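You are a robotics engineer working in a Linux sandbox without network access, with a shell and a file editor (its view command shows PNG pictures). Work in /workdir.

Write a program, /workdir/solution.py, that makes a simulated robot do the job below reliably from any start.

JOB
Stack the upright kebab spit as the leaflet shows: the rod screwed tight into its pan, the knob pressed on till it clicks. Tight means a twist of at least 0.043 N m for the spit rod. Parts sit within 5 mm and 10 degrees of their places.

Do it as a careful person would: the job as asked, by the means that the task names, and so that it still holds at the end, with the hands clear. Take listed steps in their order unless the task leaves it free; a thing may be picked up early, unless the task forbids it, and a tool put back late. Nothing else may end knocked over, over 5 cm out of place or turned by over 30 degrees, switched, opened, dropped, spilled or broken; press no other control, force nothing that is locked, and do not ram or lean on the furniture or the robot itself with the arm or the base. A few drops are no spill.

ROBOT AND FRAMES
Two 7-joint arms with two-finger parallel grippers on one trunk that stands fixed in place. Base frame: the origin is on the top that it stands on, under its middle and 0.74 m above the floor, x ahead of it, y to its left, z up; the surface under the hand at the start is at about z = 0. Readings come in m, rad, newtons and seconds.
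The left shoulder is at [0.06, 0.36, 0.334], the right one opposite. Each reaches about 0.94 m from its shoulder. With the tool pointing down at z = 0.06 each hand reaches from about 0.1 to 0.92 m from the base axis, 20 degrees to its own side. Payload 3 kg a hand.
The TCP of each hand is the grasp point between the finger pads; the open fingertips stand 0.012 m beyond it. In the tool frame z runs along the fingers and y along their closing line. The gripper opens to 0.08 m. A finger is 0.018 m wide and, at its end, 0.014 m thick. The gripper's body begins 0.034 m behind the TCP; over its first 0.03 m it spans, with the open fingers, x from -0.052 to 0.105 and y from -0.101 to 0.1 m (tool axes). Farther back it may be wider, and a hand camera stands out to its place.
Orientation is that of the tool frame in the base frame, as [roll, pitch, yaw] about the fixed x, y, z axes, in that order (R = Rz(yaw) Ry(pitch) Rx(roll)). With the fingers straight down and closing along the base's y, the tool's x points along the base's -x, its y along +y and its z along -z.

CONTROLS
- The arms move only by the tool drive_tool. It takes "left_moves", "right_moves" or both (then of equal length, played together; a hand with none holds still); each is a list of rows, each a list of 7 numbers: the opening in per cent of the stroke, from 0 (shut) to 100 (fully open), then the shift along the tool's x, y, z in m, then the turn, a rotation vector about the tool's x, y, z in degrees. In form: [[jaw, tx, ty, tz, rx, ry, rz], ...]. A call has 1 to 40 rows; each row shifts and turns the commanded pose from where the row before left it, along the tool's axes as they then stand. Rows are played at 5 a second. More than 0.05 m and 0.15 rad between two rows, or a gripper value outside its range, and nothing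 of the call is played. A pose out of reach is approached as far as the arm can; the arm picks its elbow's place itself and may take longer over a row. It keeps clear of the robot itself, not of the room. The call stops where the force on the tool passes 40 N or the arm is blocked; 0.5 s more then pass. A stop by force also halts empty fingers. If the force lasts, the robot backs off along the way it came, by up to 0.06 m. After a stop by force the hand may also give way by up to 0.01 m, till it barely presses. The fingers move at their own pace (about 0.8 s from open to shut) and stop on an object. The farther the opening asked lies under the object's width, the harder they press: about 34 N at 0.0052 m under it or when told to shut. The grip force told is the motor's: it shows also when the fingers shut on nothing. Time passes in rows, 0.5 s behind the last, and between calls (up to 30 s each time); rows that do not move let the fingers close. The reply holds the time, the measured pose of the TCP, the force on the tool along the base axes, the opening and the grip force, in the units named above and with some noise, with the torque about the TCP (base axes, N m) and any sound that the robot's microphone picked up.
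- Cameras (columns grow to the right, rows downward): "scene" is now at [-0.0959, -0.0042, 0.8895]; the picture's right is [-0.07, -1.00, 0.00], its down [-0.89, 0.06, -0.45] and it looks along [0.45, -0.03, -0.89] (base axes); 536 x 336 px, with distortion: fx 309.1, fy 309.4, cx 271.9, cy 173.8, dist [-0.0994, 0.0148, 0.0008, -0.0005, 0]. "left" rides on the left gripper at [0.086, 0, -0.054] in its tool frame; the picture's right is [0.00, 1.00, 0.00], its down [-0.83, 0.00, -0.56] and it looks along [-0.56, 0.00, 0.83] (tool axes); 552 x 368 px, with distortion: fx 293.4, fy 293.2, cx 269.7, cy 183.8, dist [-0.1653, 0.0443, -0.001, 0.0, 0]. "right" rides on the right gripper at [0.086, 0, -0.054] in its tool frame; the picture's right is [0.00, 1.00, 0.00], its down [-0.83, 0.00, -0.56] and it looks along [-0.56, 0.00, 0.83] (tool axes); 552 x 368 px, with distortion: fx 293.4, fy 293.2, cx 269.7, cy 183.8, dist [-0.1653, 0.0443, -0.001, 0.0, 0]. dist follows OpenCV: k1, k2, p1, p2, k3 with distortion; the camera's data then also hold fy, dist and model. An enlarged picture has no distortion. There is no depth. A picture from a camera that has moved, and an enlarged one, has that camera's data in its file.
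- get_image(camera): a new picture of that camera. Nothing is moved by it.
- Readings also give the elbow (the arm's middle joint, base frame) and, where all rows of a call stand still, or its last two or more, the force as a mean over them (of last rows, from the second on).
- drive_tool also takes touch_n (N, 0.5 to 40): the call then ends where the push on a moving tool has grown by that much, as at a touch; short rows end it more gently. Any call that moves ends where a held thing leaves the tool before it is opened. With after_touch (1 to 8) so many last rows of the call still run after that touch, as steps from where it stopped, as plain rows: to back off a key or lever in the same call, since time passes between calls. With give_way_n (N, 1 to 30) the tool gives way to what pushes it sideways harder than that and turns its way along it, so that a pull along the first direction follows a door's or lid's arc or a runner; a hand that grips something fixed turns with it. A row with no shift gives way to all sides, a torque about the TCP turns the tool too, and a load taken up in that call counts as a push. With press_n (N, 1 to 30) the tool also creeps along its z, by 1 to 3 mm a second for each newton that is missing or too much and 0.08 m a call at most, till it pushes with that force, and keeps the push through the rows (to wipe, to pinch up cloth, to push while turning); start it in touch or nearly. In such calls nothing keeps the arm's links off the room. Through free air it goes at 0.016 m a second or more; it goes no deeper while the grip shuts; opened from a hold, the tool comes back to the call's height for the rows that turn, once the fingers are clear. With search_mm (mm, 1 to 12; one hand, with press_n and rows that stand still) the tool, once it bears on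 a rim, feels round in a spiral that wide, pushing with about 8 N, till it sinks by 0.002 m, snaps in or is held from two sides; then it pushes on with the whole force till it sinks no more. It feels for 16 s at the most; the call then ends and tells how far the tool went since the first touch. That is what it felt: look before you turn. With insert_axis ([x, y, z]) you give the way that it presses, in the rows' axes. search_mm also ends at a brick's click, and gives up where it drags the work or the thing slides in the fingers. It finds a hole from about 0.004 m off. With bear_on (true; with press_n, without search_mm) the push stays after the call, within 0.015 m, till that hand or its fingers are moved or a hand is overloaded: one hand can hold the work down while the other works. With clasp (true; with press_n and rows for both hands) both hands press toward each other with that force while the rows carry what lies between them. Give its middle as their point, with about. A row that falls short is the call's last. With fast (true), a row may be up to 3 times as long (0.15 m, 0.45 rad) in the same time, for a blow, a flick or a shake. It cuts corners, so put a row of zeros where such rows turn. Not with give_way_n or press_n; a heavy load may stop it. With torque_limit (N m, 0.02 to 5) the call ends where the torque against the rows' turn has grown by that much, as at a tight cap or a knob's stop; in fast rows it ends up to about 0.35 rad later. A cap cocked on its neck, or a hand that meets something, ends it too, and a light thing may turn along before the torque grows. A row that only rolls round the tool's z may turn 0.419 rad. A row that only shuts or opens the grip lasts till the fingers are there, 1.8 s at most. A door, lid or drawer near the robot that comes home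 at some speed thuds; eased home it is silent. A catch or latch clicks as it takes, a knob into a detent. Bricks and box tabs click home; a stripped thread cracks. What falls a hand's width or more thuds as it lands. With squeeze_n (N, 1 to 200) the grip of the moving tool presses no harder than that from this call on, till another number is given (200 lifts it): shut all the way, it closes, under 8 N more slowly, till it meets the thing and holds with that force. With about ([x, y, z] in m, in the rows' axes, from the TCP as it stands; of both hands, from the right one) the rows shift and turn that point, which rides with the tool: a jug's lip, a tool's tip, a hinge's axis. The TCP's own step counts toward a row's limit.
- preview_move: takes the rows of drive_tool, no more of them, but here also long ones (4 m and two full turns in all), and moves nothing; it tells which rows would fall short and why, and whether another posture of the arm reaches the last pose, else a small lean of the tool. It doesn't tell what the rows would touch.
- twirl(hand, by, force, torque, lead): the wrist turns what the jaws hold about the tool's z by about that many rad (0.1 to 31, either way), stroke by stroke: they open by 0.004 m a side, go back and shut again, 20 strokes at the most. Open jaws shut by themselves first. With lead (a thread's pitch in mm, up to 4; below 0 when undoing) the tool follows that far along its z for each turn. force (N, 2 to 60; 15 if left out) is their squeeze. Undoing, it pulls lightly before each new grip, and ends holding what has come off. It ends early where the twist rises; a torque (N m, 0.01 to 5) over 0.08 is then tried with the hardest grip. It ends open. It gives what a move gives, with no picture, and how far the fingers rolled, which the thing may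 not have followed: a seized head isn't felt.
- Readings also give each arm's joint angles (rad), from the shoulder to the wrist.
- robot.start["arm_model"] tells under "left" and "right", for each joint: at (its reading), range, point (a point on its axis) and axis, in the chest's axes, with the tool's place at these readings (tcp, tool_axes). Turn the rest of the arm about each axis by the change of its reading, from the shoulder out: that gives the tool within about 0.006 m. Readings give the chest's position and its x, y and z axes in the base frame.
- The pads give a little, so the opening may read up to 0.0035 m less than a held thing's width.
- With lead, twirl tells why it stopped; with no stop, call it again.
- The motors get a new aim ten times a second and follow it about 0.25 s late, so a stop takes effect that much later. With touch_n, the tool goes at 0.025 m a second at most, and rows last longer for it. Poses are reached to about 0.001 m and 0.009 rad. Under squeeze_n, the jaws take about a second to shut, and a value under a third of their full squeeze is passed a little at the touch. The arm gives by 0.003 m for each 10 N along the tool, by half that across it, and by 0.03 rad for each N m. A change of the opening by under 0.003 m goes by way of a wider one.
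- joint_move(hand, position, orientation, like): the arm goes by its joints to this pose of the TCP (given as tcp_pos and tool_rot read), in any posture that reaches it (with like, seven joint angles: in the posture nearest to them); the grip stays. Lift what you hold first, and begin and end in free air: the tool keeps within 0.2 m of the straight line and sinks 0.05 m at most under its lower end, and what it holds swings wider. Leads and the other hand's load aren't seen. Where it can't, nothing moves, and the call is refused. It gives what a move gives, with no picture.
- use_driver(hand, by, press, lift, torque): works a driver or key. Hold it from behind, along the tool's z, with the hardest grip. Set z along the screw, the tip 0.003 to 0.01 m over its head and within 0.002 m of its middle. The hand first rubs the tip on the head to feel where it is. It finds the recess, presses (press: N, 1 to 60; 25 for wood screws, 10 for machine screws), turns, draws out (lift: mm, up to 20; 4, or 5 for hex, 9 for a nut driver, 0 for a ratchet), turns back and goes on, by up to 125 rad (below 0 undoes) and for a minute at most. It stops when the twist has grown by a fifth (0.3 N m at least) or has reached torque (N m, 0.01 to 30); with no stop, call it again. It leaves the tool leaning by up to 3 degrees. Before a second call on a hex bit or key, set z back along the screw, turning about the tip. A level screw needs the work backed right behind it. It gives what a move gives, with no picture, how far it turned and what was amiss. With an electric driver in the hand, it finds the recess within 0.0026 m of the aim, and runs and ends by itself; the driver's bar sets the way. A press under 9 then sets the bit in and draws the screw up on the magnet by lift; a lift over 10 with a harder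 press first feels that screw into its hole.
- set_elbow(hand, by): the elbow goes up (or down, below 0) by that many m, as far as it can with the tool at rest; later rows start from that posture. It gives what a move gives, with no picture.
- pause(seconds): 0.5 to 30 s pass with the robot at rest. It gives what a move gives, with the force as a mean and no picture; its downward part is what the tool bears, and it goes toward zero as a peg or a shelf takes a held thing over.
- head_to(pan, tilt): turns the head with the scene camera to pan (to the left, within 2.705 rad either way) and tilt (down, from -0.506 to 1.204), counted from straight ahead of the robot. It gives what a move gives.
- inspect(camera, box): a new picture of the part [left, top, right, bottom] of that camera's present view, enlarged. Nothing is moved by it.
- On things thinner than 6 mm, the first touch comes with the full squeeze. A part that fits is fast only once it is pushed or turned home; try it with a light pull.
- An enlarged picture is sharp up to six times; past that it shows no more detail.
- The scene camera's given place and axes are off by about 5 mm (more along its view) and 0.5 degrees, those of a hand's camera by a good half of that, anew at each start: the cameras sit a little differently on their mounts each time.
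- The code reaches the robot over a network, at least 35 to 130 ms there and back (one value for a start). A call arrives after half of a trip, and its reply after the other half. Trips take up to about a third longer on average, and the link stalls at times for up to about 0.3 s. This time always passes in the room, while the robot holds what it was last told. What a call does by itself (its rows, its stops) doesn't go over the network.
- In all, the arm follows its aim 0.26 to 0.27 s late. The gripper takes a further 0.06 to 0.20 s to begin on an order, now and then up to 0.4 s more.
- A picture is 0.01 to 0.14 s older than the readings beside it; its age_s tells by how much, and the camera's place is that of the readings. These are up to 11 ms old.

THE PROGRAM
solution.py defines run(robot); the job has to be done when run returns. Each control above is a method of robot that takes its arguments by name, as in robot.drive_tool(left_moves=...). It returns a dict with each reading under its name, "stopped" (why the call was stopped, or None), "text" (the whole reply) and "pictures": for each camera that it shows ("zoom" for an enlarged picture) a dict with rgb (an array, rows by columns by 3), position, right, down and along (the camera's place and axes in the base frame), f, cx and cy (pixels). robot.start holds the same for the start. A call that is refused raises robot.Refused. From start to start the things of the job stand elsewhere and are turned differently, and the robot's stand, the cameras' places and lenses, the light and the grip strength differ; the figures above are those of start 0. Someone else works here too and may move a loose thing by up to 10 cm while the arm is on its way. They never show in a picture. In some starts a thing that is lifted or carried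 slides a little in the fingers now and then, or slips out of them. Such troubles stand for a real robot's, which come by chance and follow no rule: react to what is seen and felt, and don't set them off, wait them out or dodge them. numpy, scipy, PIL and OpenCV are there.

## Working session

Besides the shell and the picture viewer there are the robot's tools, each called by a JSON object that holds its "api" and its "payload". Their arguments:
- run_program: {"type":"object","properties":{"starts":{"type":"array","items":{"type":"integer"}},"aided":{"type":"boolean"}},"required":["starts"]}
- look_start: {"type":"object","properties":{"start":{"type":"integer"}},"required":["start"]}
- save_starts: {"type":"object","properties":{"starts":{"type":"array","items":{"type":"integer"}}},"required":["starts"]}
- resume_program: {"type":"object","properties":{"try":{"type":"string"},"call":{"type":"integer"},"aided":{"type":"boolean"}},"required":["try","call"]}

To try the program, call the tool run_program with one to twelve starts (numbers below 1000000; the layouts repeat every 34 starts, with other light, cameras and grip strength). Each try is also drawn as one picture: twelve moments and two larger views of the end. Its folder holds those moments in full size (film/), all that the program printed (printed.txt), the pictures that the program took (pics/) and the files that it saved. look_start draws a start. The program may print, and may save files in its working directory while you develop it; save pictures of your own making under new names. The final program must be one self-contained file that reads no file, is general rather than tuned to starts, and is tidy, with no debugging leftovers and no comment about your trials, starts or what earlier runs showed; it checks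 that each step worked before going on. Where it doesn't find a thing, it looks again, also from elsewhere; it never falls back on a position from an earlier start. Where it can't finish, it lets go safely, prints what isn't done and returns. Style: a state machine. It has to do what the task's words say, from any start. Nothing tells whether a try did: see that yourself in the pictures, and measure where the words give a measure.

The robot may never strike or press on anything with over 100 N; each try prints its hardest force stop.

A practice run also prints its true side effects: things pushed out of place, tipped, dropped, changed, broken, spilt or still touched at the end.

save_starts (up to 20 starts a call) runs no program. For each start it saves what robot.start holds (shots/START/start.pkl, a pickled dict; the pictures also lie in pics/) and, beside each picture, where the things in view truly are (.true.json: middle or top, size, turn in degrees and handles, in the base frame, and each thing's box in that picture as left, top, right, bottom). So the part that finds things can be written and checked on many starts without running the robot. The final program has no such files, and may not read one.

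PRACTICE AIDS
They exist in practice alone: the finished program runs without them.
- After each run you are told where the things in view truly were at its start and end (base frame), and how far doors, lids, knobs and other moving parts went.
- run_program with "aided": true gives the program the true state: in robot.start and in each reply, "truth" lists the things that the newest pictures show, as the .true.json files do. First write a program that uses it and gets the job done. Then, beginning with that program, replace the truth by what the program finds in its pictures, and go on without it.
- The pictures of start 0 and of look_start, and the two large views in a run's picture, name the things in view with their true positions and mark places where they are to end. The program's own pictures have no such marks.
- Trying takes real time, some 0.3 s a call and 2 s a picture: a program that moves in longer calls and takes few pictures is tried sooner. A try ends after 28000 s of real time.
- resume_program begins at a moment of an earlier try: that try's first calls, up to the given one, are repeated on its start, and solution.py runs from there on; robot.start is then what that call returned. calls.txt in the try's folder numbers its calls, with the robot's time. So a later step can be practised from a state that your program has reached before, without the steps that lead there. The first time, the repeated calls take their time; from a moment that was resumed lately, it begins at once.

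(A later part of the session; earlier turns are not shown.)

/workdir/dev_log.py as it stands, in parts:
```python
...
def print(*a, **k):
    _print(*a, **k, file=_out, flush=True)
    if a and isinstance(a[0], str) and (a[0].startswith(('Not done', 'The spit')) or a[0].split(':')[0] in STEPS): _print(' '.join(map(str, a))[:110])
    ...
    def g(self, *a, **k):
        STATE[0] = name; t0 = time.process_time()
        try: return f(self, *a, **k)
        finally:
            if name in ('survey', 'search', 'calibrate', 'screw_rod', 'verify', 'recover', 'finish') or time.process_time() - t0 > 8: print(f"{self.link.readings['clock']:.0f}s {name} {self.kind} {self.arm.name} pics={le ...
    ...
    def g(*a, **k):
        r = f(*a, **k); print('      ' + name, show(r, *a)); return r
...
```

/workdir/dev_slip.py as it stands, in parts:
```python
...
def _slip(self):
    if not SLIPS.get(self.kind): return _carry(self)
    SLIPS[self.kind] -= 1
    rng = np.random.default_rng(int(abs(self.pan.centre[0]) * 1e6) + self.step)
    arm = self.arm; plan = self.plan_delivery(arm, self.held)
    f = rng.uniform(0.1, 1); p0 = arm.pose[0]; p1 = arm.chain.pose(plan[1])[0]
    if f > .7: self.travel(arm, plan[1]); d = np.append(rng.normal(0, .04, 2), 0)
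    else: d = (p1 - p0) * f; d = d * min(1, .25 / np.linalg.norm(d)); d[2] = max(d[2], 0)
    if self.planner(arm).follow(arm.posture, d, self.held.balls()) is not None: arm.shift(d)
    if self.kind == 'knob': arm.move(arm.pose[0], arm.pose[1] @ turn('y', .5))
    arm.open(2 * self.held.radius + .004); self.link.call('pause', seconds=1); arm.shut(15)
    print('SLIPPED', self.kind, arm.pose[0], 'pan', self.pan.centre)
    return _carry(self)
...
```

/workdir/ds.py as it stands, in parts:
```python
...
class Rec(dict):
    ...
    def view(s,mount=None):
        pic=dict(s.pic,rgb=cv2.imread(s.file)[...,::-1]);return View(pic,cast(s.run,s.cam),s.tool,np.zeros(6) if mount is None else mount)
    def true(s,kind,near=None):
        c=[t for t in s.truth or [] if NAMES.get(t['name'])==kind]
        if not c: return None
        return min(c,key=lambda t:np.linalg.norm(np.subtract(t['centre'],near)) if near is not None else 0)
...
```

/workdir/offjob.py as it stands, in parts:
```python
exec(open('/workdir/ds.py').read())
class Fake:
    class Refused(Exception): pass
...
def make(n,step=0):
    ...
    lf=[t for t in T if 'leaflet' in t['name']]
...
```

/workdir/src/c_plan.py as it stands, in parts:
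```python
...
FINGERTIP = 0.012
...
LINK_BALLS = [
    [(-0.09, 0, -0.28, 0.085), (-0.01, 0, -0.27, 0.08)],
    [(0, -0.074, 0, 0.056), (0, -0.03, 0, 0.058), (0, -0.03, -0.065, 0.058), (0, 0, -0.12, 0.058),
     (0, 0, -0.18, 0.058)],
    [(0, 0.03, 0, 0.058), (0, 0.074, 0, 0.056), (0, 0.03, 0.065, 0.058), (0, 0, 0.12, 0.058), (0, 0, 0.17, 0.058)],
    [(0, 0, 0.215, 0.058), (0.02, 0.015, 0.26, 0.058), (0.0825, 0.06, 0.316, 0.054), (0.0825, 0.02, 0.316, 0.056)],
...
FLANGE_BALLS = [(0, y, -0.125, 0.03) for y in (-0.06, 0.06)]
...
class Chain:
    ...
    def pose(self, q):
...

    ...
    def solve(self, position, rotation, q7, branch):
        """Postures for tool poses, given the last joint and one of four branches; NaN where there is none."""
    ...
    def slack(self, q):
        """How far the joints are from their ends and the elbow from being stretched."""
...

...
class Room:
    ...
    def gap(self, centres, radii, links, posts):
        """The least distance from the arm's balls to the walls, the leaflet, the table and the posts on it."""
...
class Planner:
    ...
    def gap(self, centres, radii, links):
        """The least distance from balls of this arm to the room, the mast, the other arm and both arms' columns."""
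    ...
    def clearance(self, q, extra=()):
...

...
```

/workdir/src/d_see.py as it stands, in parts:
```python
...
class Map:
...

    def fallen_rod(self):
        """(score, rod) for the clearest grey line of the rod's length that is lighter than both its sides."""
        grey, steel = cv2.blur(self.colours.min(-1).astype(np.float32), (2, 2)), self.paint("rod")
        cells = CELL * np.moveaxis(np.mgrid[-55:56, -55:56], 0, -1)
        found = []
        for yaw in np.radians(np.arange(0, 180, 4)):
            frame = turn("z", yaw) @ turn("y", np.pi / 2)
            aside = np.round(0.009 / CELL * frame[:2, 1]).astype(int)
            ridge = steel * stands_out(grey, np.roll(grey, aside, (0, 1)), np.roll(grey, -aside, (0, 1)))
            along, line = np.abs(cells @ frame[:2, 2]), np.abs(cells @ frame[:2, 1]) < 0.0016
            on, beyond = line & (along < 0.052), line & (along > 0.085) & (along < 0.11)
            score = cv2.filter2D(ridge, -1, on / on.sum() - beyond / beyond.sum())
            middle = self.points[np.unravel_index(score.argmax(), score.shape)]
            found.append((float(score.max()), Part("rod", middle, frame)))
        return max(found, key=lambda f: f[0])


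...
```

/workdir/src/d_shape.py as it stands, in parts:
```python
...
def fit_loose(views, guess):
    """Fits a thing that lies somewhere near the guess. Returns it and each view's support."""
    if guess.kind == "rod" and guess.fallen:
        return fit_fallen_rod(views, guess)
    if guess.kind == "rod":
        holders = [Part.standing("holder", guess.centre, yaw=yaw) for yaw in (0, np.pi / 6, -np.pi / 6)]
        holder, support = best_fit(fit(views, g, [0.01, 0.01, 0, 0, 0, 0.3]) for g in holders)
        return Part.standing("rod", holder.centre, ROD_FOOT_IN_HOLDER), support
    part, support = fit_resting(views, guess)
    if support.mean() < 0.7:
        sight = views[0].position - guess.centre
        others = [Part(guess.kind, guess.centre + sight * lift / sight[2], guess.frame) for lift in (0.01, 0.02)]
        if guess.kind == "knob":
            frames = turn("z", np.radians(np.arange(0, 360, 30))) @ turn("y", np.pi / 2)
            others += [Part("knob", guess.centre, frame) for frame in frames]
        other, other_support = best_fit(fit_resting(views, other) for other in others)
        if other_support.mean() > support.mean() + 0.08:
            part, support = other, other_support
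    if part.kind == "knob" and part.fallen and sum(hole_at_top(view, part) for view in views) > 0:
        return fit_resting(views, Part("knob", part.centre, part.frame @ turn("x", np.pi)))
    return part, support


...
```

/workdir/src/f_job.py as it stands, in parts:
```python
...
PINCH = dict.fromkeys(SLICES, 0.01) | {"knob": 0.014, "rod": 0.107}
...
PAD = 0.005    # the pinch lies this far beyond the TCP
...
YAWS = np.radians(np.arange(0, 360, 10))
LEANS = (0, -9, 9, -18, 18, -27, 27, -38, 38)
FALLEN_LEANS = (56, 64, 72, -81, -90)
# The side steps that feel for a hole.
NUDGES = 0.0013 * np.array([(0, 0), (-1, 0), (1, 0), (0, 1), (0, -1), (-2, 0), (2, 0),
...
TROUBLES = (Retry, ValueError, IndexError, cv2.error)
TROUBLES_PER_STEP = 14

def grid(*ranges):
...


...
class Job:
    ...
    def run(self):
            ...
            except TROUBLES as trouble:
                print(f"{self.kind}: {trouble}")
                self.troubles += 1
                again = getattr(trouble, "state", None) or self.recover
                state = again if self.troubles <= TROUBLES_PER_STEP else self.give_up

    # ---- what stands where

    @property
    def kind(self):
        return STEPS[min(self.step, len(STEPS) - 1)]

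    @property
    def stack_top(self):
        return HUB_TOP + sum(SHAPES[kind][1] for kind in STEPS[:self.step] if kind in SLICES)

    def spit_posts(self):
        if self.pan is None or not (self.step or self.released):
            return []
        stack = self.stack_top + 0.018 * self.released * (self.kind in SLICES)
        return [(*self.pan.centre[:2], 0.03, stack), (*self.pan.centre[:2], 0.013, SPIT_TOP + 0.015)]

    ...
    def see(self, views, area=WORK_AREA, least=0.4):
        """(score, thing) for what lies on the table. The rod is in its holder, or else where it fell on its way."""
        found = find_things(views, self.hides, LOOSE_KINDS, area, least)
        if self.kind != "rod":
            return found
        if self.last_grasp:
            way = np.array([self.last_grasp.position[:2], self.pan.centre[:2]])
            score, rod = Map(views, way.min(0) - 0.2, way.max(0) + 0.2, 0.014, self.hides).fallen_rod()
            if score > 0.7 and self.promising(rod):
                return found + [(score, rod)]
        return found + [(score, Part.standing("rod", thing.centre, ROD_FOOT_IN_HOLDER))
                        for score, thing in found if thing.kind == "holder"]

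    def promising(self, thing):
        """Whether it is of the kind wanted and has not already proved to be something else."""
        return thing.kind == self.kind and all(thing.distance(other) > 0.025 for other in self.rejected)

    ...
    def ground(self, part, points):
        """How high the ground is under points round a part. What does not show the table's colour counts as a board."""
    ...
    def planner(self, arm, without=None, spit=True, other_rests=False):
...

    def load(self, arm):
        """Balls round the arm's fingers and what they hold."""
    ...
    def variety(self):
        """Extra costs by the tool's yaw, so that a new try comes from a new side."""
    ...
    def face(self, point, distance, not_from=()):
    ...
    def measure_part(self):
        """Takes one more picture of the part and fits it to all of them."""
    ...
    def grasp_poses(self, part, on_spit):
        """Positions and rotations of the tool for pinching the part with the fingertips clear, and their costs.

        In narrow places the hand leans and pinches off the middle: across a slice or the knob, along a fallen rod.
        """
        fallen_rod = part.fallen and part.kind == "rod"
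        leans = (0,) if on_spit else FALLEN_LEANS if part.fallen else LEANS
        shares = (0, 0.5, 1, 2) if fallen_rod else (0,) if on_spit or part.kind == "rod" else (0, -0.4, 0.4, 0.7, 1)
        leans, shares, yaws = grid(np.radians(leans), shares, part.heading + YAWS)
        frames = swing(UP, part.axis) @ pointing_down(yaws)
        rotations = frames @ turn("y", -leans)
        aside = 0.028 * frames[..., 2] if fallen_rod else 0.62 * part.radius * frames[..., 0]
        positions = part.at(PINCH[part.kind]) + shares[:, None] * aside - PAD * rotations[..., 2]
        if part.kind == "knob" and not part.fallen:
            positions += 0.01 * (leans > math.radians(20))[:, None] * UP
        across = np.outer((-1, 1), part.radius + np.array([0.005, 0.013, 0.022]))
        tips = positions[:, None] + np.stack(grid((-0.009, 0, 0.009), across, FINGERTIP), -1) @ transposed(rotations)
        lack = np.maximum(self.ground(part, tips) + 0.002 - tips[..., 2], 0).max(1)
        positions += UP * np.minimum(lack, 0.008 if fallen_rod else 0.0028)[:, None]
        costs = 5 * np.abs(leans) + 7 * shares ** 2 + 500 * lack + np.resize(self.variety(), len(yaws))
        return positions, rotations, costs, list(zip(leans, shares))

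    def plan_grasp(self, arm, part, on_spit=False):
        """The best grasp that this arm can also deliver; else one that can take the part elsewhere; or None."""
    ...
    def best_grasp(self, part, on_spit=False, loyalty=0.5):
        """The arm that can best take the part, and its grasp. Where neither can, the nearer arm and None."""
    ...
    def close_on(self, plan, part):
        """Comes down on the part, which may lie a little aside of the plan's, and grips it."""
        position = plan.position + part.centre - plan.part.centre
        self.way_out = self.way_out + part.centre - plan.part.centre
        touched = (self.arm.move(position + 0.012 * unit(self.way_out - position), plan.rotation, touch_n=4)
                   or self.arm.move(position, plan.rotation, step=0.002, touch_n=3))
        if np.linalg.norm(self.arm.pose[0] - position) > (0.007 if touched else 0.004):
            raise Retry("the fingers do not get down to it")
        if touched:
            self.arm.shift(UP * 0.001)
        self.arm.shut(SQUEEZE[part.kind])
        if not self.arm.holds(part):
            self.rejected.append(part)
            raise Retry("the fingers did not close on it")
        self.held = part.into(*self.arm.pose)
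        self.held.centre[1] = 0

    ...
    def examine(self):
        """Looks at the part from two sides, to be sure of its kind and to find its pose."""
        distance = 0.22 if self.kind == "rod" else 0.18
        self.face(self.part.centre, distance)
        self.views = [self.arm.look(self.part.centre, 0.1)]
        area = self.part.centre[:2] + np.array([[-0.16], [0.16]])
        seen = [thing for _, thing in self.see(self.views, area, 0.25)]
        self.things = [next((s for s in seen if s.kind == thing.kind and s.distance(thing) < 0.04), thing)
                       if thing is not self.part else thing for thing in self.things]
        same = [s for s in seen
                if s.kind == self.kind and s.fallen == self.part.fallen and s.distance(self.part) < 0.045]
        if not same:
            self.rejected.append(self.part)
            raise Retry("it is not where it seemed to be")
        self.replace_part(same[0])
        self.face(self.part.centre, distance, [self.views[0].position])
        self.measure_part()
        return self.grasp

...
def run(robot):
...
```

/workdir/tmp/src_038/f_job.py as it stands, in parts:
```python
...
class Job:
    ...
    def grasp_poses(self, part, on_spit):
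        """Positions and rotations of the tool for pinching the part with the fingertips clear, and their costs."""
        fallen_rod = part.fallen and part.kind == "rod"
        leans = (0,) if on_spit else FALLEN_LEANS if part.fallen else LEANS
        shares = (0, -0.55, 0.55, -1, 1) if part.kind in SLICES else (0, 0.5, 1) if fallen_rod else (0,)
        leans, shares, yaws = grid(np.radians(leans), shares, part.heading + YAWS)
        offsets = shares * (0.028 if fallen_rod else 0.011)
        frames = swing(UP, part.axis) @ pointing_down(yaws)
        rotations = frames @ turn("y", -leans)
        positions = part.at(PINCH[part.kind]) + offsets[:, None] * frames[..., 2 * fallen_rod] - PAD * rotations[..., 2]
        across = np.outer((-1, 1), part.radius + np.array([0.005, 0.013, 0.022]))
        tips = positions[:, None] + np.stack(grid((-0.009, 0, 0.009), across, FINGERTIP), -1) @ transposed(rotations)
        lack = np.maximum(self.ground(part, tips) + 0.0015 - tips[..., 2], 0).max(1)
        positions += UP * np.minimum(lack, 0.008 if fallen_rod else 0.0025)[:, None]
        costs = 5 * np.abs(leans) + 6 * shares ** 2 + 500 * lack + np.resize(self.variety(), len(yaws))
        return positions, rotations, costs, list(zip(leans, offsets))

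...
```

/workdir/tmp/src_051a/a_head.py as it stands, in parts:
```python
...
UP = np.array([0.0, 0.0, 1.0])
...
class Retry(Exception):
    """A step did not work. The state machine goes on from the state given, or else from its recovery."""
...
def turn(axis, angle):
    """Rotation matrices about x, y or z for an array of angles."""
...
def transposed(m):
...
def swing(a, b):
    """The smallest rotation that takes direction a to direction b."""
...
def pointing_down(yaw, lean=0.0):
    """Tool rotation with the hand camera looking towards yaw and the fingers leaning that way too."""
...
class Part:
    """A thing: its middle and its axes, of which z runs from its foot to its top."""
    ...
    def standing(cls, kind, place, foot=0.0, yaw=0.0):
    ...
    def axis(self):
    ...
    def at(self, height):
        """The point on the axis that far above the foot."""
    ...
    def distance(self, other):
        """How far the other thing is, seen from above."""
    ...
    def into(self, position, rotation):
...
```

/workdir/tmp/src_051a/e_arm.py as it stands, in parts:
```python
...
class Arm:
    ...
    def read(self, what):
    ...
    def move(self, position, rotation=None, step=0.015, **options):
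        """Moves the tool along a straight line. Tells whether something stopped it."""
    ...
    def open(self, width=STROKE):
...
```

View /workdir/tmp/m.png

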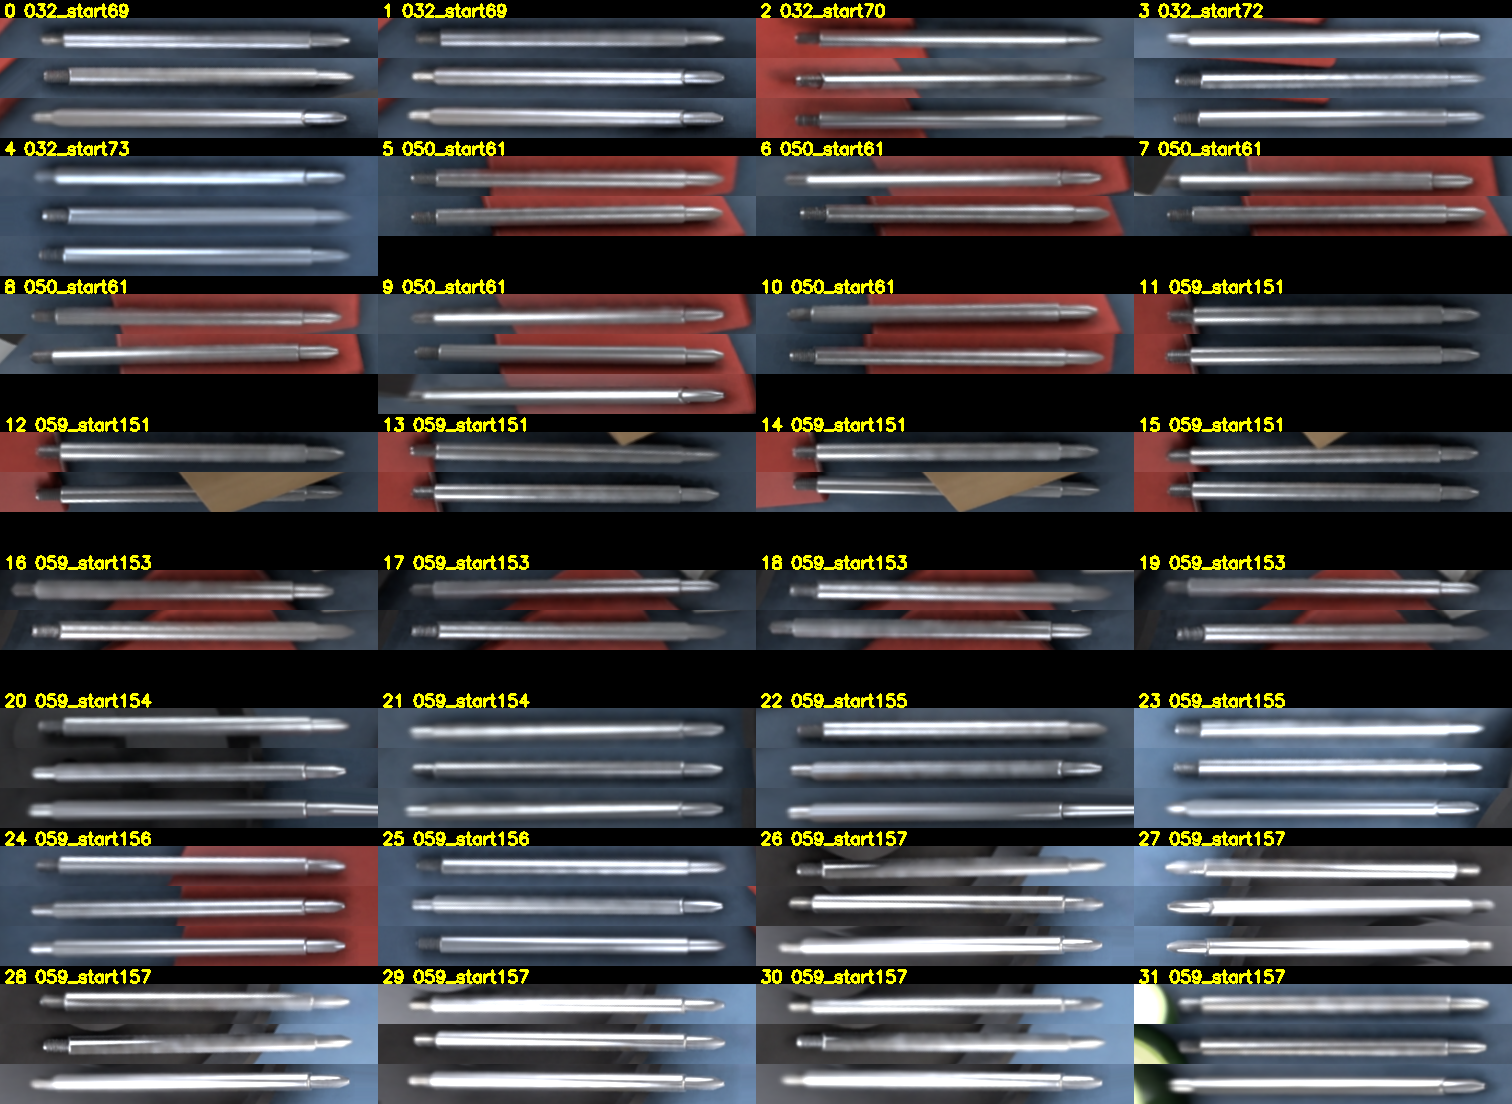

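```bash
cd /workdir && cat > sub.py <<'EOF'
def sub(p,*pairs):
    s=open(p).read()
    for a,b in pairs:
        assert s.count(a)==1,(p,a,s.count(a))
        s=s.replace(a,b)
    open(p,'w').write(s)
EOF
python3 - <<'EOF'
from sub import sub
sub('src/a_head.py',('''    @property
    def heading(self):''','''    @property
    def fallen_rod(self):
        return self.kind == "rod" and self.fallen

    @property
    def heading(self):'''))
sub('src/d_shape.py',('if guess.kind == "rod" and guess.fallen:','if guess.fallen_rod:'))
sub('src/d_see.py',('def fallen_rod(self):','def find_rod(self):'))
s=open('src/f_job.py').read()
a=s.index('        fallen_rod = part.fallen and'); b=s.index('        return positions, rotations, costs, list(')
s=s[:a]+'''        leans = (0,) if on_spit else FALLEN_LEANS if part.fallen else LEANS
        shares = ROD_SHARES if part.fallen_rod else (0,) if on_spit or part.kind == "rod" else SHARES
        leans, shares, yaws = grid(np.radians(leans), shares, part.heading + YAWS)
        frames = swing(UP, part.axis) @ pointing_down(yaws)
        rotations = frames @ turn("y", -leans)
        aside = 0.028 * frames[..., 2] if part.fallen_rod else 0.62 * part.radius * frames[..., 0]
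        positions = part.at(PINCH[part.kind]) + shares[:, None] * aside - PAD * rotations[..., 2]
        if part.kind == "knob" and not part.fallen:
            positions += 0.01 * (leans > math.radians(20))[:, None] * UP
        across = np.outer((-1, 1), part.radius + np.array([0.005, 0.013, 0.022]))
        tips = positions[:, None] + np.stack(grid((-0.009, 0, 0.009), across, FINGERTIP), -1) @ transposed(rotations)
        lack = np.maximum(self.ground(part, tips) + 0.002 - tips[..., 2], 0).max(1)
        positions += UP * np.minimum(lack, 0.008 if part.fallen_rod else 0.0028)[:, None]
        costs = 5 * np.abs(leans) + 7 * np.minimum(shares ** 2, 1) + 500 * lack + np.resize(self.variety(), len(yaws))
        if part.fallen_rod:
            costs[(np.abs(rotations[:, 2, 1]) > 0.1) | (lack > 0.018)] = np.inf
'''+s[b:]
open('src/f_job.py','w').write(s)
sub('src/f_job.py',
('.fallen_rod()\n','.find_rod()\n'),
('''FALLEN_LEANS = (56, 64, 72, -81, -90)
''','''FALLEN_LEANS = (56, 64, 72, 90, -81, -90, -105, -120)
# The places off the usual one where a pinch is tried: across a thing, or along a fallen rod.
SHARES = (0, -0.4, 0.4, 0.7, 1)
ROD_SHARES = (0, 0.5, 1, 1.5, 2, 2.5, 3)
'''),
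('''        """Positions and rotations of the tool for pinching the part with the fingertips clear, and their costs.

        In narrow places the hand leans and pinches off the middle: across a slice or the knob, along a fallen rod.
        """
''','''        """Positions and rotations of the tool for pinching the part with the fingertips clear, and their costs."""
'''),
('thing.distance(other) > 0.025 for other in self.rejected','thing.distance(other) > 0.04 for other in self.rejected'),
('''        """Comes down on the part, which may lie a little aside of the plan's, and grips it."""
        position = plan.position + part.centre - plan.part.centre
''','''        """Comes down on the part, which may lie a little aside of the plan's, and grips it.

        Beside a fallen rod the fingertips feel for the ground.
        """
        deeper = 0.007 * part.fallen_rod
        position = plan.position + part.centre - plan.part.centre
'''),
('''                   or self.arm.move(position, plan.rotation, step=0.002, touch_n=3))
        if np.linalg.norm(self.arm.pose[0] - position) > (0.007 if touched else 0.004):''',
'''                   or self.arm.move(position - deeper * UP, plan.rotation, step=0.002, touch_n=3))
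        if np.linalg.norm(self.arm.pose[0] - position) > (0.007 if touched else 0.004) + deeper:'''),
('''            self.rejected.append(part)
            raise Retry("the fingers did not close on it")''','''            self.rejected += [] if part.fallen else [part]
            raise Retry("the fingers did not close on it")'''),
('''        self.face(self.part.centre, distance, [self.views[0].position])
        self.measure_part()
''','''        for _ in range(2 if self.part.fallen_rod else 1):
            self.face(self.part.centre, distance, [view.position for view in self.views])
            self.measure_part()
'''),
('TROUBLES_PER_STEP = 14','TROUBLES_PER_STEP = 16'))
EOF
awk 'length>120{print FILENAME": "FNR}' src/*.py
cat > t80.py <<'EOF'
exec(open('offjob.py').read())
sets=[[Rec(c) for c in s] for s in pickle.load(open('tmp/rodsets.pkl','rb'))]; fits=pickle.load(open('tmp/rodfits.pkl','rb'))
seen=set()
for i,(s,(c,a)) in enumerate(zip(sets,fits)):
    t=s[-1].true('rod'); key=(s[0].run,*np.round(t['centre'],2))
    if key in seen: continue
    seen.add(key); n=int(s[0].run.split('start')[1])%34
    job=make(n); job.things=[x for x in job.things if x.kind!='rod']; job.pan=Part.standing('pan',s[-1].pan)
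    rod=Part('rod',np.array(t['centre']),swing(UP,a)); job.things.append(rod); job.views=[r.view(r.mount) for r in s]
    t0=time.time(); arm,g=job.best_grasp(rod)
    h=g and rod.into(g.position,g.rotation)
    print(i,s[0].run,rod.centre,arm.name,g and (round(float(g.cost),1),'pinch',round(float((g.position+PAD*g.rotation[:,2]-rod.at(0))@rod.axis),3),'lean',round(np.degrees(np.arctan2(-h.axis[0],-h.axis[2]))),'z',g.position[2].round(4)),round(time.time()-t0,1))
EOF
python3 t80.py
```

```text
0 032_start69 [0.324 0.063 0.004] left (19.5, 'pinch', 0.079, 'lean', 64, 'z', np.float64(0.0165)) 4.6
2 032_start70 [0.378 0.347 0.01 ] left (114.3, 'pinch', 0.106, 'lean', 90, 'z', np.float64(0.015)) 7.3
3 032_start72 [0.234 0.169 0.004] right (12.3, 'pinch', 0.107, 'lean', -90, 'z', np.float64(0.014)) 10.5
4 032_start73 [0.217 0.121 0.004] right (12.1, 'pinch', 0.107, 'lean', 64, 'z', np.float64(0.0166)) 11.4
5 050_start61 [0.48  0.403 0.012] left (114.8, 'pinch', 0.023, 'lean', 72, 'z', np.float64(0.0177)) 2.8
11 059_start151 [0.238 0.392 0.007] left None 0.3
16 059_start153 [0.471 0.137 0.012] left (118.2, 'pinch', 0.023, 'lean', 72, 'z', np.float64(0.0242)) 2.4
20 059_start154 [0.333 0.049 0.023] left (7.5, 'pinch', 0.107, 'lean', 56, 'z', np.float64(0.0267)) 0.9
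21 059_start154 [ 0.437 -0.098  0.004] left (11.8, 'pinch', 0.107, 'lean', 72, 'z', np.float64(0.0161)) 0.9
22 059_start155 [0.394 0.275 0.004] left (11.8, 'pinch', 0.107, 'lean', 64, 'z', np.float64(0.0165)) 1.0
23 059_start155 [0.207 0.025 0.004] left (12.1, 'pinch', 0.107, 'lean', 64, 'z', np.float64(0.0164)) 0.9
24 059_start156 [0.274 0.146 0.012] right (11.1, 'pinch', 0.107, 'lean', 56, 'z', np.float64(0.025)) 1.1
25 059_start156 [0.121 0.101 0.004] right (11.8, 'pinch', 0.107, 'lean', 64, 'z', np.float64(0.0166)) 1.3
26 059_start157 [ 0.166 -0.052  0.018] left (13.6, 'pinch', 0.108, 'lean', -90, 'z', np.float64(0.0353)) 2.7
28 059_start157 [ 0.162 -0.055  0.018] left (13.9, 'pinch', 0.108, 'lean', -90, 'z', np.float64(0.0353)) 0.9
30 059_start157 [ 0.162 -0.053  0.018] left (13.7, 'pinch', 0.108, 'lean', -90, 'z', np.float64(0.0353)) 0.8
31 059_start157 [ 0.356 -0.017  0.004] left (12.3, 'pinch', 0.107, 'lean', -81, 'z', np.float64(0.0153)) 0.9
```

```bash
cd /workdir; cat > t81.py <<'EOF'
exec(open('offjob.py').read())
sets=[[Rec(c) for c in s] for s in pickle.load(open('tmp/rodsets.pkl','rb'))]; fits=pickle.load(open('tmp/rodfits.pkl','rb'))
s=sets[11]; t=s[-1].true('rod'); job=make(151%34); job.things=[x for x in job.things if x.kind!='rod']
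rod=Part('rod',np.array(t['centre']),swing(UP,fits[11][1])); job.things.append(rod); job.views=[r.view(r.mount) for r in s]; print(rod.axis)
for arm in job.arms:
    P,R,C,G=job.grasp_poses(rod,False); pl=job.planner(arm,without=rod,other_rests=True)
    hand=np.array(LINK_BALLS[7]+FLANGE_BALLS); links=np.where(np.arange(len(hand))<len(LINK_BALLS[7]),7,8)
    cen=P[:,None]+hand[:,:3]@transposed(R)
    room=pl.gap(cen,hand[:,3],links); rr=job.room.gap(cen,hand[:,3],links,pl.posts)
    ok=np.flatnonzero(np.isfinite(C)); ok=ok[np.argsort(-room[ok])][:8]
    for k in ok:
        q7=np.arange(arm.chain.low[6]+.1,arm.chain.high[6]-.1,.1)
        q=arm.chain.solve(P[k],R[k],q7[:,None],np.arange(4)).reshape(-1,7); q=q[arm.chain.slack(q)>.06]
        print(arm.name,np.degrees(G[k][0]).round(),G[k][1],'hand',room[k].round(4),'room only',rr[k].round(4),'ik',len(q),len(q) and pl.clearance(q).max().round(4))
EOF
python3 t81.py
```

```text
[-0.2394  0.9709  0.    ]
left -120.0 3.0 hand 0.004 room only 0.0203 ik 25 0.004
left -120.0 2.5 hand -0.0047 room only 0.0203 ik 24 -0.0047
left -105.0 3.0 hand -0.0068 room only 0.0243 ik 46 -0.0068
left 56.0 0.0 hand -0.0121 room only 0.0132 ik 23 -0.0989
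left -120.0 2.0 hand -0.0125 room only 0.0119 ik 30 -0.0125
left -105.0 2.5 hand -0.015 room only 0.0148 ik 42 -0.015
left 64.0 0.0 hand -0.0158 room only 0.0109 ik 32 -0.0645
left 90.0 3.0 hand -0.0202 room only 0.0136 ik 29 -0.0202
right -120.0 3.0 hand 0.0041 room only 0.0203 ik 20 0.0041
right -120.0 2.5 hand -0.0047 room only 0.0203 ik 20 -0.0047
right -105.0 3.0 hand -0.0067 room only 0.0243 ik 11 -0.0067
right 56.0 0.0 hand -0.0122 room only 0.0132 ik 0 0
right -120.0 2.0 hand -0.0124 room only 0.0119 ik 15 -0.0124
right -105.0 2.5 hand -0.0149 room only 0.0148 ik 13 -0.0149
right 64.0 0.0 hand -0.016 room only 0.0109 ik 0 0
right 90.0 3.0 hand -0.0202 room only 0.0136 ik 16 -0.0202
```

```bash
cd /workdir && sed -i 's/-105, -120)/-105, -117, -128)/' src/f_job.py && python3 t81.py | head -4 && cat > dev_rod.py <<'EOF'
SLIPS = {'rod': 1}; STOP_AFTER = 'rod'
EOF
python3 - <<'EOF'
from sub import sub
sub('dev_slip.py',("if self.kind == 'knob': arm.move(arm.pose[0], arm.pose[1] @ turn('y', .5))","if self.kind in ('knob', 'rod'): arm.move(arm.pose[0], arm.pose[1] @ turn('y', .5 if self.kind == 'knob' else rng.choice([-.12, .12])))"))
EOF
./build.sh dev_log.py dev_slip.py dev_rod.py
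```

```text
[-0.2394  0.9709  0.    ]
left -128.0 3.0 hand 0.0089 room only 0.0117 ik 17 0.0089
left -117.0 3.0 hand 0.0021 room only 0.0233 ik 27 0.0021
left -128.0 2.5 hand -0.0003 room only 0.0117 ik 17 -0.0003
1774 solution.py
```

{"api": "run_program", "payload": {"starts": [151,152,153,157,158,159,160,161], "aided": true}}

```text
start 151: the program ran to its end; ended at 560 s after 259 calls; force stops 0; side effects: none; picture: runs/060_start151/film.png
truly, at the start (base frame, m): spit drip pan middle [0.28, 0.039, 0.01], turned -8.0 degrees; onion slice middle [0.376, -0.292, 0.013], turned 99.0 degrees; kefta patty middle [0.123, 0.18, 0.009], turned 90.0 degrees; tomato slice middle [0.467, -0.159, 0.006], turned 33.0 degrees; kefta patty middle [0.37, 0.282, 0.017], turned -36.0 degrees; zucchini slice middle [0.147, -0.21, 0.007], turned 118.0 degrees; kefta patty middle [0.5, 0.351, 0.014], turned -74.0 degrees; lemon slice middle [0.127, -0.088, 0.006], turned 73.0 degrees; spit rod middle [0.298, 0.417, 0.075], turned -111.0 degrees; spit knob middle [0.44, -0.009, 0.015], turned 158.0 degrees; leaflet middle [0.619, 0.06, 0.133], turned -90.0 degrees; rod holder middle [0.298, 0.417, 0.02], turned -111.0 degrees; meat board middle [0.37, 0.28, 0.004], turned -90.0 degrees
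truly, at the end (base frame, m): spit drip pan middle [0.283, 0.038, 0.01], turned -8.0 degrees; onion slice middle [0.376, -0.292, 0.013], turned 99.0 degrees; kefta patty middle [0.123, 0.18, 0.009], turned 90.0 degrees; tomato slice middle [0.467, -0.159, 0.006], turned 33.0 degrees; kefta patty middle [0.37, 0.282, 0.017], turned -36.0 degrees; zucchini slice middle [0.147, -0.21, 0.007], turned 118.0 degrees; kefta patty middle [0.5, 0.351, 0.014], turned -74.0 degrees; lemon slice middle [0.127, -0.088, 0.006], turned 73.0 degrees; spit rod middle [0.438, 0.136, 0.004], turned -49.0 degrees; spit knob middle [0.44, -0.009, 0.015], turned 158.0 degrees; second left window handle middle [0.779, -0.364, 0.637], turned to 0.0 degrees (shut 0.0, open 90.0)
truly, parts that move: second left window sash turns from 0 (shut) to 80 (open) degrees: 0 at the start, 0 to 0 on the way, 0 at the end; second left window handle turns from 0 (shut) to 90 (open) degrees: 0 at the start, 0 to 0 on the way, 0 at the end
rod: it slipped from the fingers
rod: it is not on the spit
rod: it cannot be brought over the pan as it is held
rod: it does not go in
rod: it cannot be brought over the pan as it is held
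rod: there is no place to lay it down
rod: it cannot be brought over the pan as it is held
rod: there is no place to lay it down
rod: it cannot be brought over the pan as it is held
rod: there is no place to lay it down
rod: it cannot be brought over the pan as it is held
rod: there is no place to lay it down
rod: it cannot be brought over the pan as it is held
rod: there is no place to lay it down
rod: it cannot be brought over the pan as it is held
rod: there is no place to lay it down
rod: it cannot be brought over the pan as it is held
Not done: rod, onion, patty, tomato, patty, zucchini, patty, lemon, knob

start 152: the program ran to its end; ended at 487 s after 212 calls; force stops 0; side effects: none; picture: runs/060_start152/film.png
truly, at the start (base frame, m): spit drip pan middle [0.299, 0.016, 0.01], turned -78.0 degrees; onion slice middle [0.368, -0.355, 0.007], turned 117.0 degrees; kefta patty middle [0.295, 0.396, 0.009], turned -159.0 degrees; tomato slice middle [0.457, 0.076, 0.006], turned -48.0 degrees; kefta patty middle [0.577, 0.346, 0.009], turned -146.0 degrees; zucchini slice middle [0.456, -0.015, 0.007], turned -46.0 degrees; kefta patty middle [0.406, 0.456, 0.009], turned 112.0 degrees; lemon slice middle [0.396, -0.184, 0.014], turned 86.0 degrees; spit rod middle [0.391, 0.347, 0.075], turned -100.0 degrees; spit knob middle [0.455, -0.316, 0.015], turned 56.0 degrees; leaflet middle [0.619, 0.01, 0.133], turned -90.0 degrees; rod holder middle [0.391, 0.347, 0.02], turned -100.0 degrees; meat board middle [0.37, 0.23, 0.004], turned -90.0 degrees
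truly, at the end (base frame, m): spit drip pan middle [0.3, 0.013, 0.01], turned -79.0 degrees; onion slice middle [0.368, -0.355, 0.007], turned 117.0 degrees; kefta patty middle [0.295, 0.396, 0.009], turned -159.0 degrees; tomato slice middle [0.457, 0.076, 0.006], turned -48.0 degrees; kefta patty middle [0.577, 0.346, 0.009], turned -146.0 degrees; zucchini slice middle [0.456, -0.015, 0.007], turned -46.0 degrees; kefta patty middle [0.406, 0.456, 0.009], turned 112.0 degrees; spit rod middle [0.3, 0.013, 0.078], turned -53.0 degrees; vegetable board middle [0.311, -0.211, 0.004], turned -89.0 degrees; meat board middle [0.37, 0.23, 0.004], turned -90.0 degrees; leaflet middle [0.619, 0.01, 0.133], turned -90.0 degrees; rod holder middle [0.391, 0.347, 0.02], turned -100.0 degrees; window sash middle [0.217, 0.703, 0.775], turned to 0.0 degrees (shut 0.0, open 80.0)
truly, parts that move: window sash turns from 0 (shut) to 80 (open) degrees: 0 at the start, 0 to 0 on the way, 0 at the end; second left window sash turns from 0 (shut) to 80 (open) degrees: 0 at the start, 0 to 0 on the way, 0 at the end
rod: stopped in row 7 (right hand): the held thing left the tool; the commanded pose is now the measured one
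rod: it is not on the spit
rod: it slipped from the fingers
rod: it is not on the spit

start 153: the program ran to its end; ended at 370 s after 135 calls; force stops 0; side effects: none; picture: runs/060_start153/film.png
truly, at the start (base frame, m): spit drip pan middle [0.364, 0.011, 0.01], turned -2.0 degrees; onion slice middle [0.275, -0.149, 0.007], turned 41.0 degrees; kefta patty middle [0.217, 0.205, 0.014], turned 45.0 degrees; tomato slice middle [0.344, -0.351, 0.014], turned 52.0 degrees; kefta patty middle [0.55, 0.266, 0.009], turned 133.0 degrees; zucchini slice middle [0.431, -0.249, 0.015], turned 42.0 degrees; kefta patty middle [0.408, 0.177, 0.017], turned 136.0 degrees; lemon slice middle [0.18, -0.29, 0.006], turned -120.0 degrees; spit rod middle [0.349, 0.31, 0.075], turned -82.0 degrees; spit knob middle [0.136, -0.13, 0.015], turned -117.0 degrees; leaflet middle [0.619, -0.04, 0.133], turned -90.0 degrees; rod holder middle [0.349, 0.31, 0.02], turned -82.0 degrees; meat board middle [0.37, 0.18, 0.004], turned -90.0 degrees
truly, at the end (base frame, m): spit drip pan middle [0.363, 0.007, 0.01], turned -2.0 degrees; onion slice middle [0.275, -0.149, 0.007], turned 41.0 degrees; kefta patty middle [0.217, 0.205, 0.014], turned 45.0 degrees; tomato slice middle [0.344, -0.351, 0.014], turned 52.0 degrees; kefta patty middle [0.55, 0.266, 0.009], turned 133.0 degrees; zucchini slice middle [0.431, -0.249, 0.015], turned 42.0 degrees; kefta patty middle [0.408, 0.177, 0.017], turned 136.0 degrees; lemon slice middle [0.18, -0.29, 0.006], turned -120.0 degrees; spit rod middle [0.363, 0.007, 0.078], turned 101.0 degrees; spit knob middle [0.136, -0.13, 0.015], turned -117.0 degrees; meat board middle [0.37, 0.18, 0.004], turned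 -90.0 degrees; leaflet middle [0.619, -0.04, 0.133], turned -90.0 degrees; rod holder middle [0.348, 0.309, 0.02], turned -82.0 degrees; vegetable board middle [0.372, -0.315, 0.004], turned -94.0 degrees; window sash middle [0.217, 0.653, 0.775], turned to 0.0 degrees (shut 0.0, open 80.0)
truly, parts that move: window sash turns from 0 (shut) to 80 (open) degrees: 0 at the start, 0 to 0 on the way, 0 at the end; second left window sash turns from 0 (shut) to 80 (open) degrees: 0 at the start, 0 to 0 on the way, 0 at the end
rod: it slipped from the fingers
rod: it is not on the spit

start 157: the program ran to its end; ended at 390 s after 144 calls; force stops 0; side effects: none; picture: runs/060_start157/film.png
truly, at the start (base frame, m): spit drip pan middle [0.2, -0.013, 0.01], turned -51.0 degrees; onion slice middle [0.197, -0.388, 0.011], turned 136.0 degrees; kefta patty middle [0.489, 0.312, 0.009], turned -27.0 degrees; tomato slice middle [0.232, -0.303, 0.014], turned -101.0 degrees; kefta patty middle [0.111, 0.204, 0.009], turned -165.0 degrees; zucchini slice middle [0.409, -0.094, 0.007], turned 19.0 degrees; kefta patty middle [0.418, 0.044, 0.009], turned -92.0 degrees; lemon slice middle [0.214, -0.188, 0.014], turned 44.0 degrees; spit rod middle [0.268, 0.286, 0.075], turned -89.0 degrees; spit knob middle [0.428, -0.283, 0.015], turned -12.0 degrees; leaflet middle [0.574, -0.036, 0.133], turned -91.0 degrees; rod holder middle [0.268, 0.286, 0.02], turned -89.0 degrees; meat board middle [0.32, 0.18, 0.004], turned -90.0 degrees
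truly, at the end (base frame, m): spit drip pan middle [0.199, -0.014, 0.01], turned -51.0 degrees; onion slice middle [0.197, -0.388, 0.011], turned 136.0 degrees; kefta patty middle [0.489, 0.312, 0.009], turned -27.0 degrees; kefta patty middle [0.111, 0.204, 0.009], turned -165.0 degrees; kefta patty middle [0.418, 0.044, 0.009], turned -92.0 degrees; spit rod middle [0.199, -0.014, 0.078], turned 24.0 degrees; spit knob middle [0.428, -0.283, 0.015], turned -12.0 degrees; meat board middle [0.32, 0.18, 0.004], turned -90.0 degrees; vegetable board middle [0.236, -0.272, 0.004], turned -95.0 degrees; rod holder middle [0.267, 0.286, 0.02], turned -89.0 degrees; leaflet middle [0.574, -0.036, 0.133], turned -91.0 degrees; window sash middle [0.167, 0.653, 0.775], turned to 0.0 degrees (shut 0.0, open 80.0)
truly, parts that move: second left window sash turns from 0 (shut) to 80 (open) degrees: 0 at the start, 0 to 0 on the way, 0 at the end; window sash turns from 0 (shut) to 80 (open) degrees: 0 at the start, 0 to 0 on the way, 0 at the end
rod: it slipped from the fingers
rod: it is not on the spit

start 158: the program ran to its end; ended at 958 s after 470 calls; force stops 0; side effects: none; picture: runs/060_start158/film.png
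truly, at the start (base frame, m): spit drip pan middle [0.367, -0.064, 0.01], turned -89.0 degrees; onion slice middle [0.543, -0.341, 0.007], turned -150.0 degrees; kefta patty middle [0.429, 0.322, 0.009], turned -28.0 degrees; tomato slice middle [0.074, -0.146, 0.006], turned -159.0 degrees; kefta patty middle [0.183, -0.037, 0.009], turned 54.0 degrees; zucchini slice middle [0.397, -0.357, 0.015], turned -57.0 degrees; kefta patty middle [0.236, 0.082, 0.009], turned -25.0 degrees; lemon slice middle [0.305, -0.217, 0.014], turned 14.0 degrees; spit rod middle [0.326, 0.34, 0.075], turned -69.0 degrees; spit knob middle [0.499, -0.013, 0.015], turned 91.0 degrees; leaflet middle [0.627, -0.045, 0.133], turned -90.0 degrees; rod holder middle [0.326, 0.34, 0.02], turned -69.0 degrees; meat board middle [0.37, 0.18, 0.004], turned -90.0 degrees; vegetable board middle [0.34, -0.27, 0.004], turned -90.0 degrees
truly, at the end (base frame, m): spit drip pan middle [0.367, -0.064, 0.01], turned -89.0 degrees; onion slice middle [0.543, -0.341, 0.007], turned -150.0 degrees; kefta patty middle [0.429, 0.322, 0.009], turned -28.0 degrees; tomato slice middle [0.074, -0.146, 0.006], turned -159.0 degrees; kefta patty middle [0.183, -0.037, 0.009], turned 54.0 degrees; zucchini slice middle [0.397, -0.357, 0.015], turned -57.0 degrees; kefta patty middle [0.236, 0.082, 0.009], turned -25.0 degrees; lemon slice middle [0.305, -0.217, 0.014], turned 14.0 degrees; spit rod middle [0.442, 0.11, 0.004], turned -88.0 degrees; spit knob middle [0.499, -0.013, 0.015], turned 91.0 degrees; window sash middle [0.217, 0.653, 0.775], turned to 0.0 degrees (shut 0.0, open 80.0); second left window handle middle [0.779, -0.464, 0.637], turned to 0.0 degrees (shut 0.0, open 90.0); second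 left window sash middle [0.853, -0.211, 0.775], turned to 0.0 degrees (shut 0.0, open 80.0)
truly, parts that move: window sash turns from 0 (shut) to 80 (open) degrees: 0 at the start, 0 to 0 on the way, 0 at the end; second left window sash turns from 0 (shut) to 80 (open) degrees: 0 at the start, 0 to 0 on the way, 0 at the end; second left window handle turns from 0 (shut) to 90 (open) degrees: 0 at the start, 0 to 0 on the way, 0 at the end
rod: it slipped from the fingers
rod: it is not on the spit
rod: the fingers did not close on it
rod: the fingers did not close on it
rod: the fingers did not close on it
rod: the fingers did not close on it
rod: the fingers did not close on it
rod: the fingers did not close on it
rod: the fingers did not close on it
rod: the fingers did not close on it
rod: the fingers did not close on it
rod: the fingers did not close on it
rod: the fingers did not close on it
rod: the fingers did not close on it
rod: the fingers did not close on it
rod: the fingers did not close on it
rod: the fingers did not close on it
Not done: rod, onion, patty, tomato, patty, zucchini, patty, lemon, knob

start 159: the program ran to its end; ended at 354 s after 136 calls; force stops 0; side effects: none; picture: runs/060_start159/film.png
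truly, at the start (base frame, m): spit drip pan middle [0.358, -0.059, 0.01], turned -92.0 degrees; onion slice middle [0.508, -0.309, 0.007], turned 95.0 degrees; kefta patty middle [0.3, 0.358, 0.009], turned 43.0 degrees; tomato slice middle [0.241, -0.313, 0.013], turned 45.0 degrees; kefta patty middle [0.211, 0.049, 0.009], turned 154.0 degrees; zucchini slice middle [0.18, -0.08, 0.007], turned -113.0 degrees; kefta patty middle [0.237, 0.205, 0.017], turned -96.0 degrees; lemon slice middle [0.253, -0.403, 0.006], turned 153.0 degrees; spit rod middle [0.473, 0.304, 0.075], turned -80.0 degrees; spit knob middle [0.387, 0.074, 0.015], turned -51.0 degrees; leaflet middle [0.618, -0.026, 0.133], turned -90.0 degrees; rod holder middle [0.473, 0.304, 0.02], turned -80.0 degrees; meat board middle [0.324, 0.181, 0.004], turned -83.0 degrees
truly, at the end (base frame, m): spit drip pan middle [0.358, -0.059, 0.01], turned -92.0 degrees; onion slice middle [0.508, -0.309, 0.007], turned 95.0 degrees; kefta patty middle [0.3, 0.358, 0.009], turned 43.0 degrees; tomato slice middle [0.241, -0.313, 0.013], turned 45.0 degrees; kefta patty middle [0.211, 0.049, 0.009], turned 154.0 degrees; zucchini slice middle [0.18, -0.08, 0.007], turned -113.0 degrees; kefta patty middle [0.237, 0.205, 0.017], turned -96.0 degrees; lemon slice middle [0.253, -0.403, 0.006], turned 153.0 degrees; spit rod middle [0.358, -0.059, 0.078], turned -64.0 degrees; spit knob middle [0.387, 0.074, 0.015], turned -51.0 degrees; leaflet middle [0.618, -0.026, 0.133], turned -90.0 degrees; vegetable board middle [0.34, -0.27, 0.004], turned -90.0 degrees; meat board middle [0.324, 0.181, 0.004], turned -83.0 degrees; rod holder middle [0.473, 0.304, 0.02], turned -80.0 degrees; second left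 window handle middle [0.779, -0.464, 0.637], turned to 0.0 degrees (shut 0.0, open 90.0); second left window sash middle [0.853, -0.211, 0.775], turned to 0.0 degrees (shut 0.0, open 80.0)
truly, parts that move: window sash turns from 0 (shut) to 80 (open) degrees: 0 at the start, 0 to 0 on the way, 0 at the end; second left window sash turns from 0 (shut) to 80 (open) degrees: 0 at the start, 0 to 0 on the way, 0 at the end; second left window handle turns from 0 (shut) to 90 (open) degrees: 0 at the start, 0 to 0 on the way, 0 at the end
rod: it slipped from the fingers
rod: it is not on the spit

start 160: the program ran to its end; ended at 426 s after 152 calls; force stops 0; side effects: none; picture: runs/060_start160/film.png
truly, at the start (base frame, m): spit drip pan middle [0.283, 0.041, 0.01], turned -93.0 degrees; onion slice middle [0.468, -0.336, 0.007], turned -9.0 degrees; kefta patty middle [0.424, 0.423, 0.009], turned 15.0 degrees; tomato slice middle [0.126, -0.064, 0.006], turned -169.0 degrees; kefta patty middle [0.253, 0.268, 0.017], turned -169.0 degrees; zucchini slice middle [0.309, -0.355, 0.007], turned -58.0 degrees; kefta patty middle [0.542, 0.286, 0.009], turned 161.0 degrees; lemon slice middle [0.108, -0.237, 0.006], turned 125.0 degrees; spit rod middle [0.313, 0.348, 0.075], turned -94.0 degrees; spit knob middle [0.438, -0.201, 0.015], turned -4.0 degrees; leaflet middle [0.569, 0.01, 0.133], turned -90.0 degrees; rod holder middle [0.313, 0.348, 0.02], turned -94.0 degrees; meat board middle [0.285, 0.224, 0.004], turned -98.0 degrees
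truly, at the end (base frame, m): spit drip pan middle [0.284, 0.043, 0.01], turned -93.0 degrees; kefta patty middle [0.424, 0.423, 0.009], turned 15.0 degrees; tomato slice middle [0.126, -0.064, 0.006], turned -169.0 degrees; kefta patty middle [0.253, 0.268, 0.017], turned -169.0 degrees; zucchini slice middle [0.309, -0.355, 0.007], turned -58.0 degrees; kefta patty middle [0.542, 0.286, 0.009], turned 161.0 degrees; lemon slice middle [0.108, -0.237, 0.006], turned 125.0 degrees; spit rod middle [0.284, 0.043, 0.078], turned 125.0 degrees; meat board middle [0.285, 0.224, 0.004], turned -98.0 degrees; leaflet middle [0.569, 0.01, 0.133], turned -90.0 degrees; vegetable board middle [0.29, -0.22, 0.004], turned -90.0 degrees; rod holder middle [0.313, 0.348, 0.02], turned -94.0 degrees
truly, parts that move: second left window sash turns from 0 (shut) to 80 (open) degrees: 0 at the start, 0 to 0 on the way, 0 at the end
rod: it slipped from the fingers
rod: it is not on the spit

start 161: the program ran to its end; ended at 898 s after 333 calls; force stops 1, the hardest at 40 N; side effects: none; picture: runs/060_start161/film.png
truly, at the start (base frame, m): spit drip pan middle [0.338, 0.022, 0.01], turned -90.0 degrees; onion slice middle [0.196, -0.317, 0.007], turned 85.0 degrees; kefta patty middle [0.505, 0.321, 0.009], turned 95.0 degrees; tomato slice middle [0.417, -0.335, 0.013], turned -175.0 degrees; kefta patty middle [0.279, 0.175, 0.017], turned -174.0 degrees; zucchini slice middle [0.154, 0.057, 0.007], turned 168.0 degrees; kefta patty middle [0.416, 0.179, 0.017], turned 14.0 degrees; lemon slice middle [0.354, -0.151, 0.014], turned 95.0 degrees; spit rod middle [0.31, 0.31, 0.075], turned -105.0 degrees; spit knob middle [0.523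, -0.211, 0.015], turned 176.0 degrees; leaflet middle [0.62, 0.039, 0.133], turned -91.0 degrees; rod holder middle [0.31, 0.31, 0.02], turned -105.0 degrees; meat board middle [0.346, 0.195, 0.004], turned -88.0 degrees
truly, at the end (base frame, m): spit drip pan middle [0.338, 0.022, 0.01], turned -90.0 degrees; onion slice middle [0.196, -0.317, 0.007], turned 85.0 degrees; kefta patty middle [0.505, 0.321, 0.009], turned 95.0 degrees; tomato slice middle [0.417, -0.335, 0.013], turned -175.0 degrees; kefta patty middle [0.28, 0.176, 0.017], turned -173.0 degrees; zucchini slice middle [0.154, 0.057, 0.007], turned 168.0 degrees; kefta patty middle [0.417, 0.182, 0.017], turned 15.0 degrees; lemon slice middle [0.354, -0.151, 0.014], turned 95.0 degrees; spit rod middle [0.338, 0.022, 0.078], turned 151.0 degrees; spit knob middle [0.523, -0.211, 0.015], turned 176.0 degrees; meat board middle [0.347, 0.196, 0.004], turned -87.0 degrees; leaflet middle [0.62, 0.039, 0.133], turned -91.0 degrees; rod holder middle [0.31, 0.309, 0.02], turned -105.0 degrees; vegetable board middle [0.325, -0.257, 0.004], turned -73.0 degrees; second left window handle middle [0.779, -0.414, 0.637], turned to 0.0 degrees (shut 0.0, open 90.0)
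truly, parts that move: window sash turns from 0 (shut) to 80 (open) degrees: 0 at the start, 0 to 0 on the way, 0 at the end; second left window sash turns from 0 (shut) to 80 (open) degrees: 0 at the start, 0 to 0 on the way, 0 at the end; second left window handle turns from 0 (shut) to 90 (open) degrees: 0 at the start, 0 to 0 on the way, 0 at the end
rod: it slipped from the fingers
rod: it is not on the spit
rod: it lies otherwise than it seemed to
rod: it lies otherwise than it seemed to
rod: the fingers did not close on it
rod: the fingers did not close on it
rod: the fingers did not close on it
rod: the fingers did not close on it
rod: the fingers did not close on it
rod: it cannot be brought over the pan as it is held
rod: it lies otherwise than it seemed to
rod: it lies otherwise than it seemed to
```

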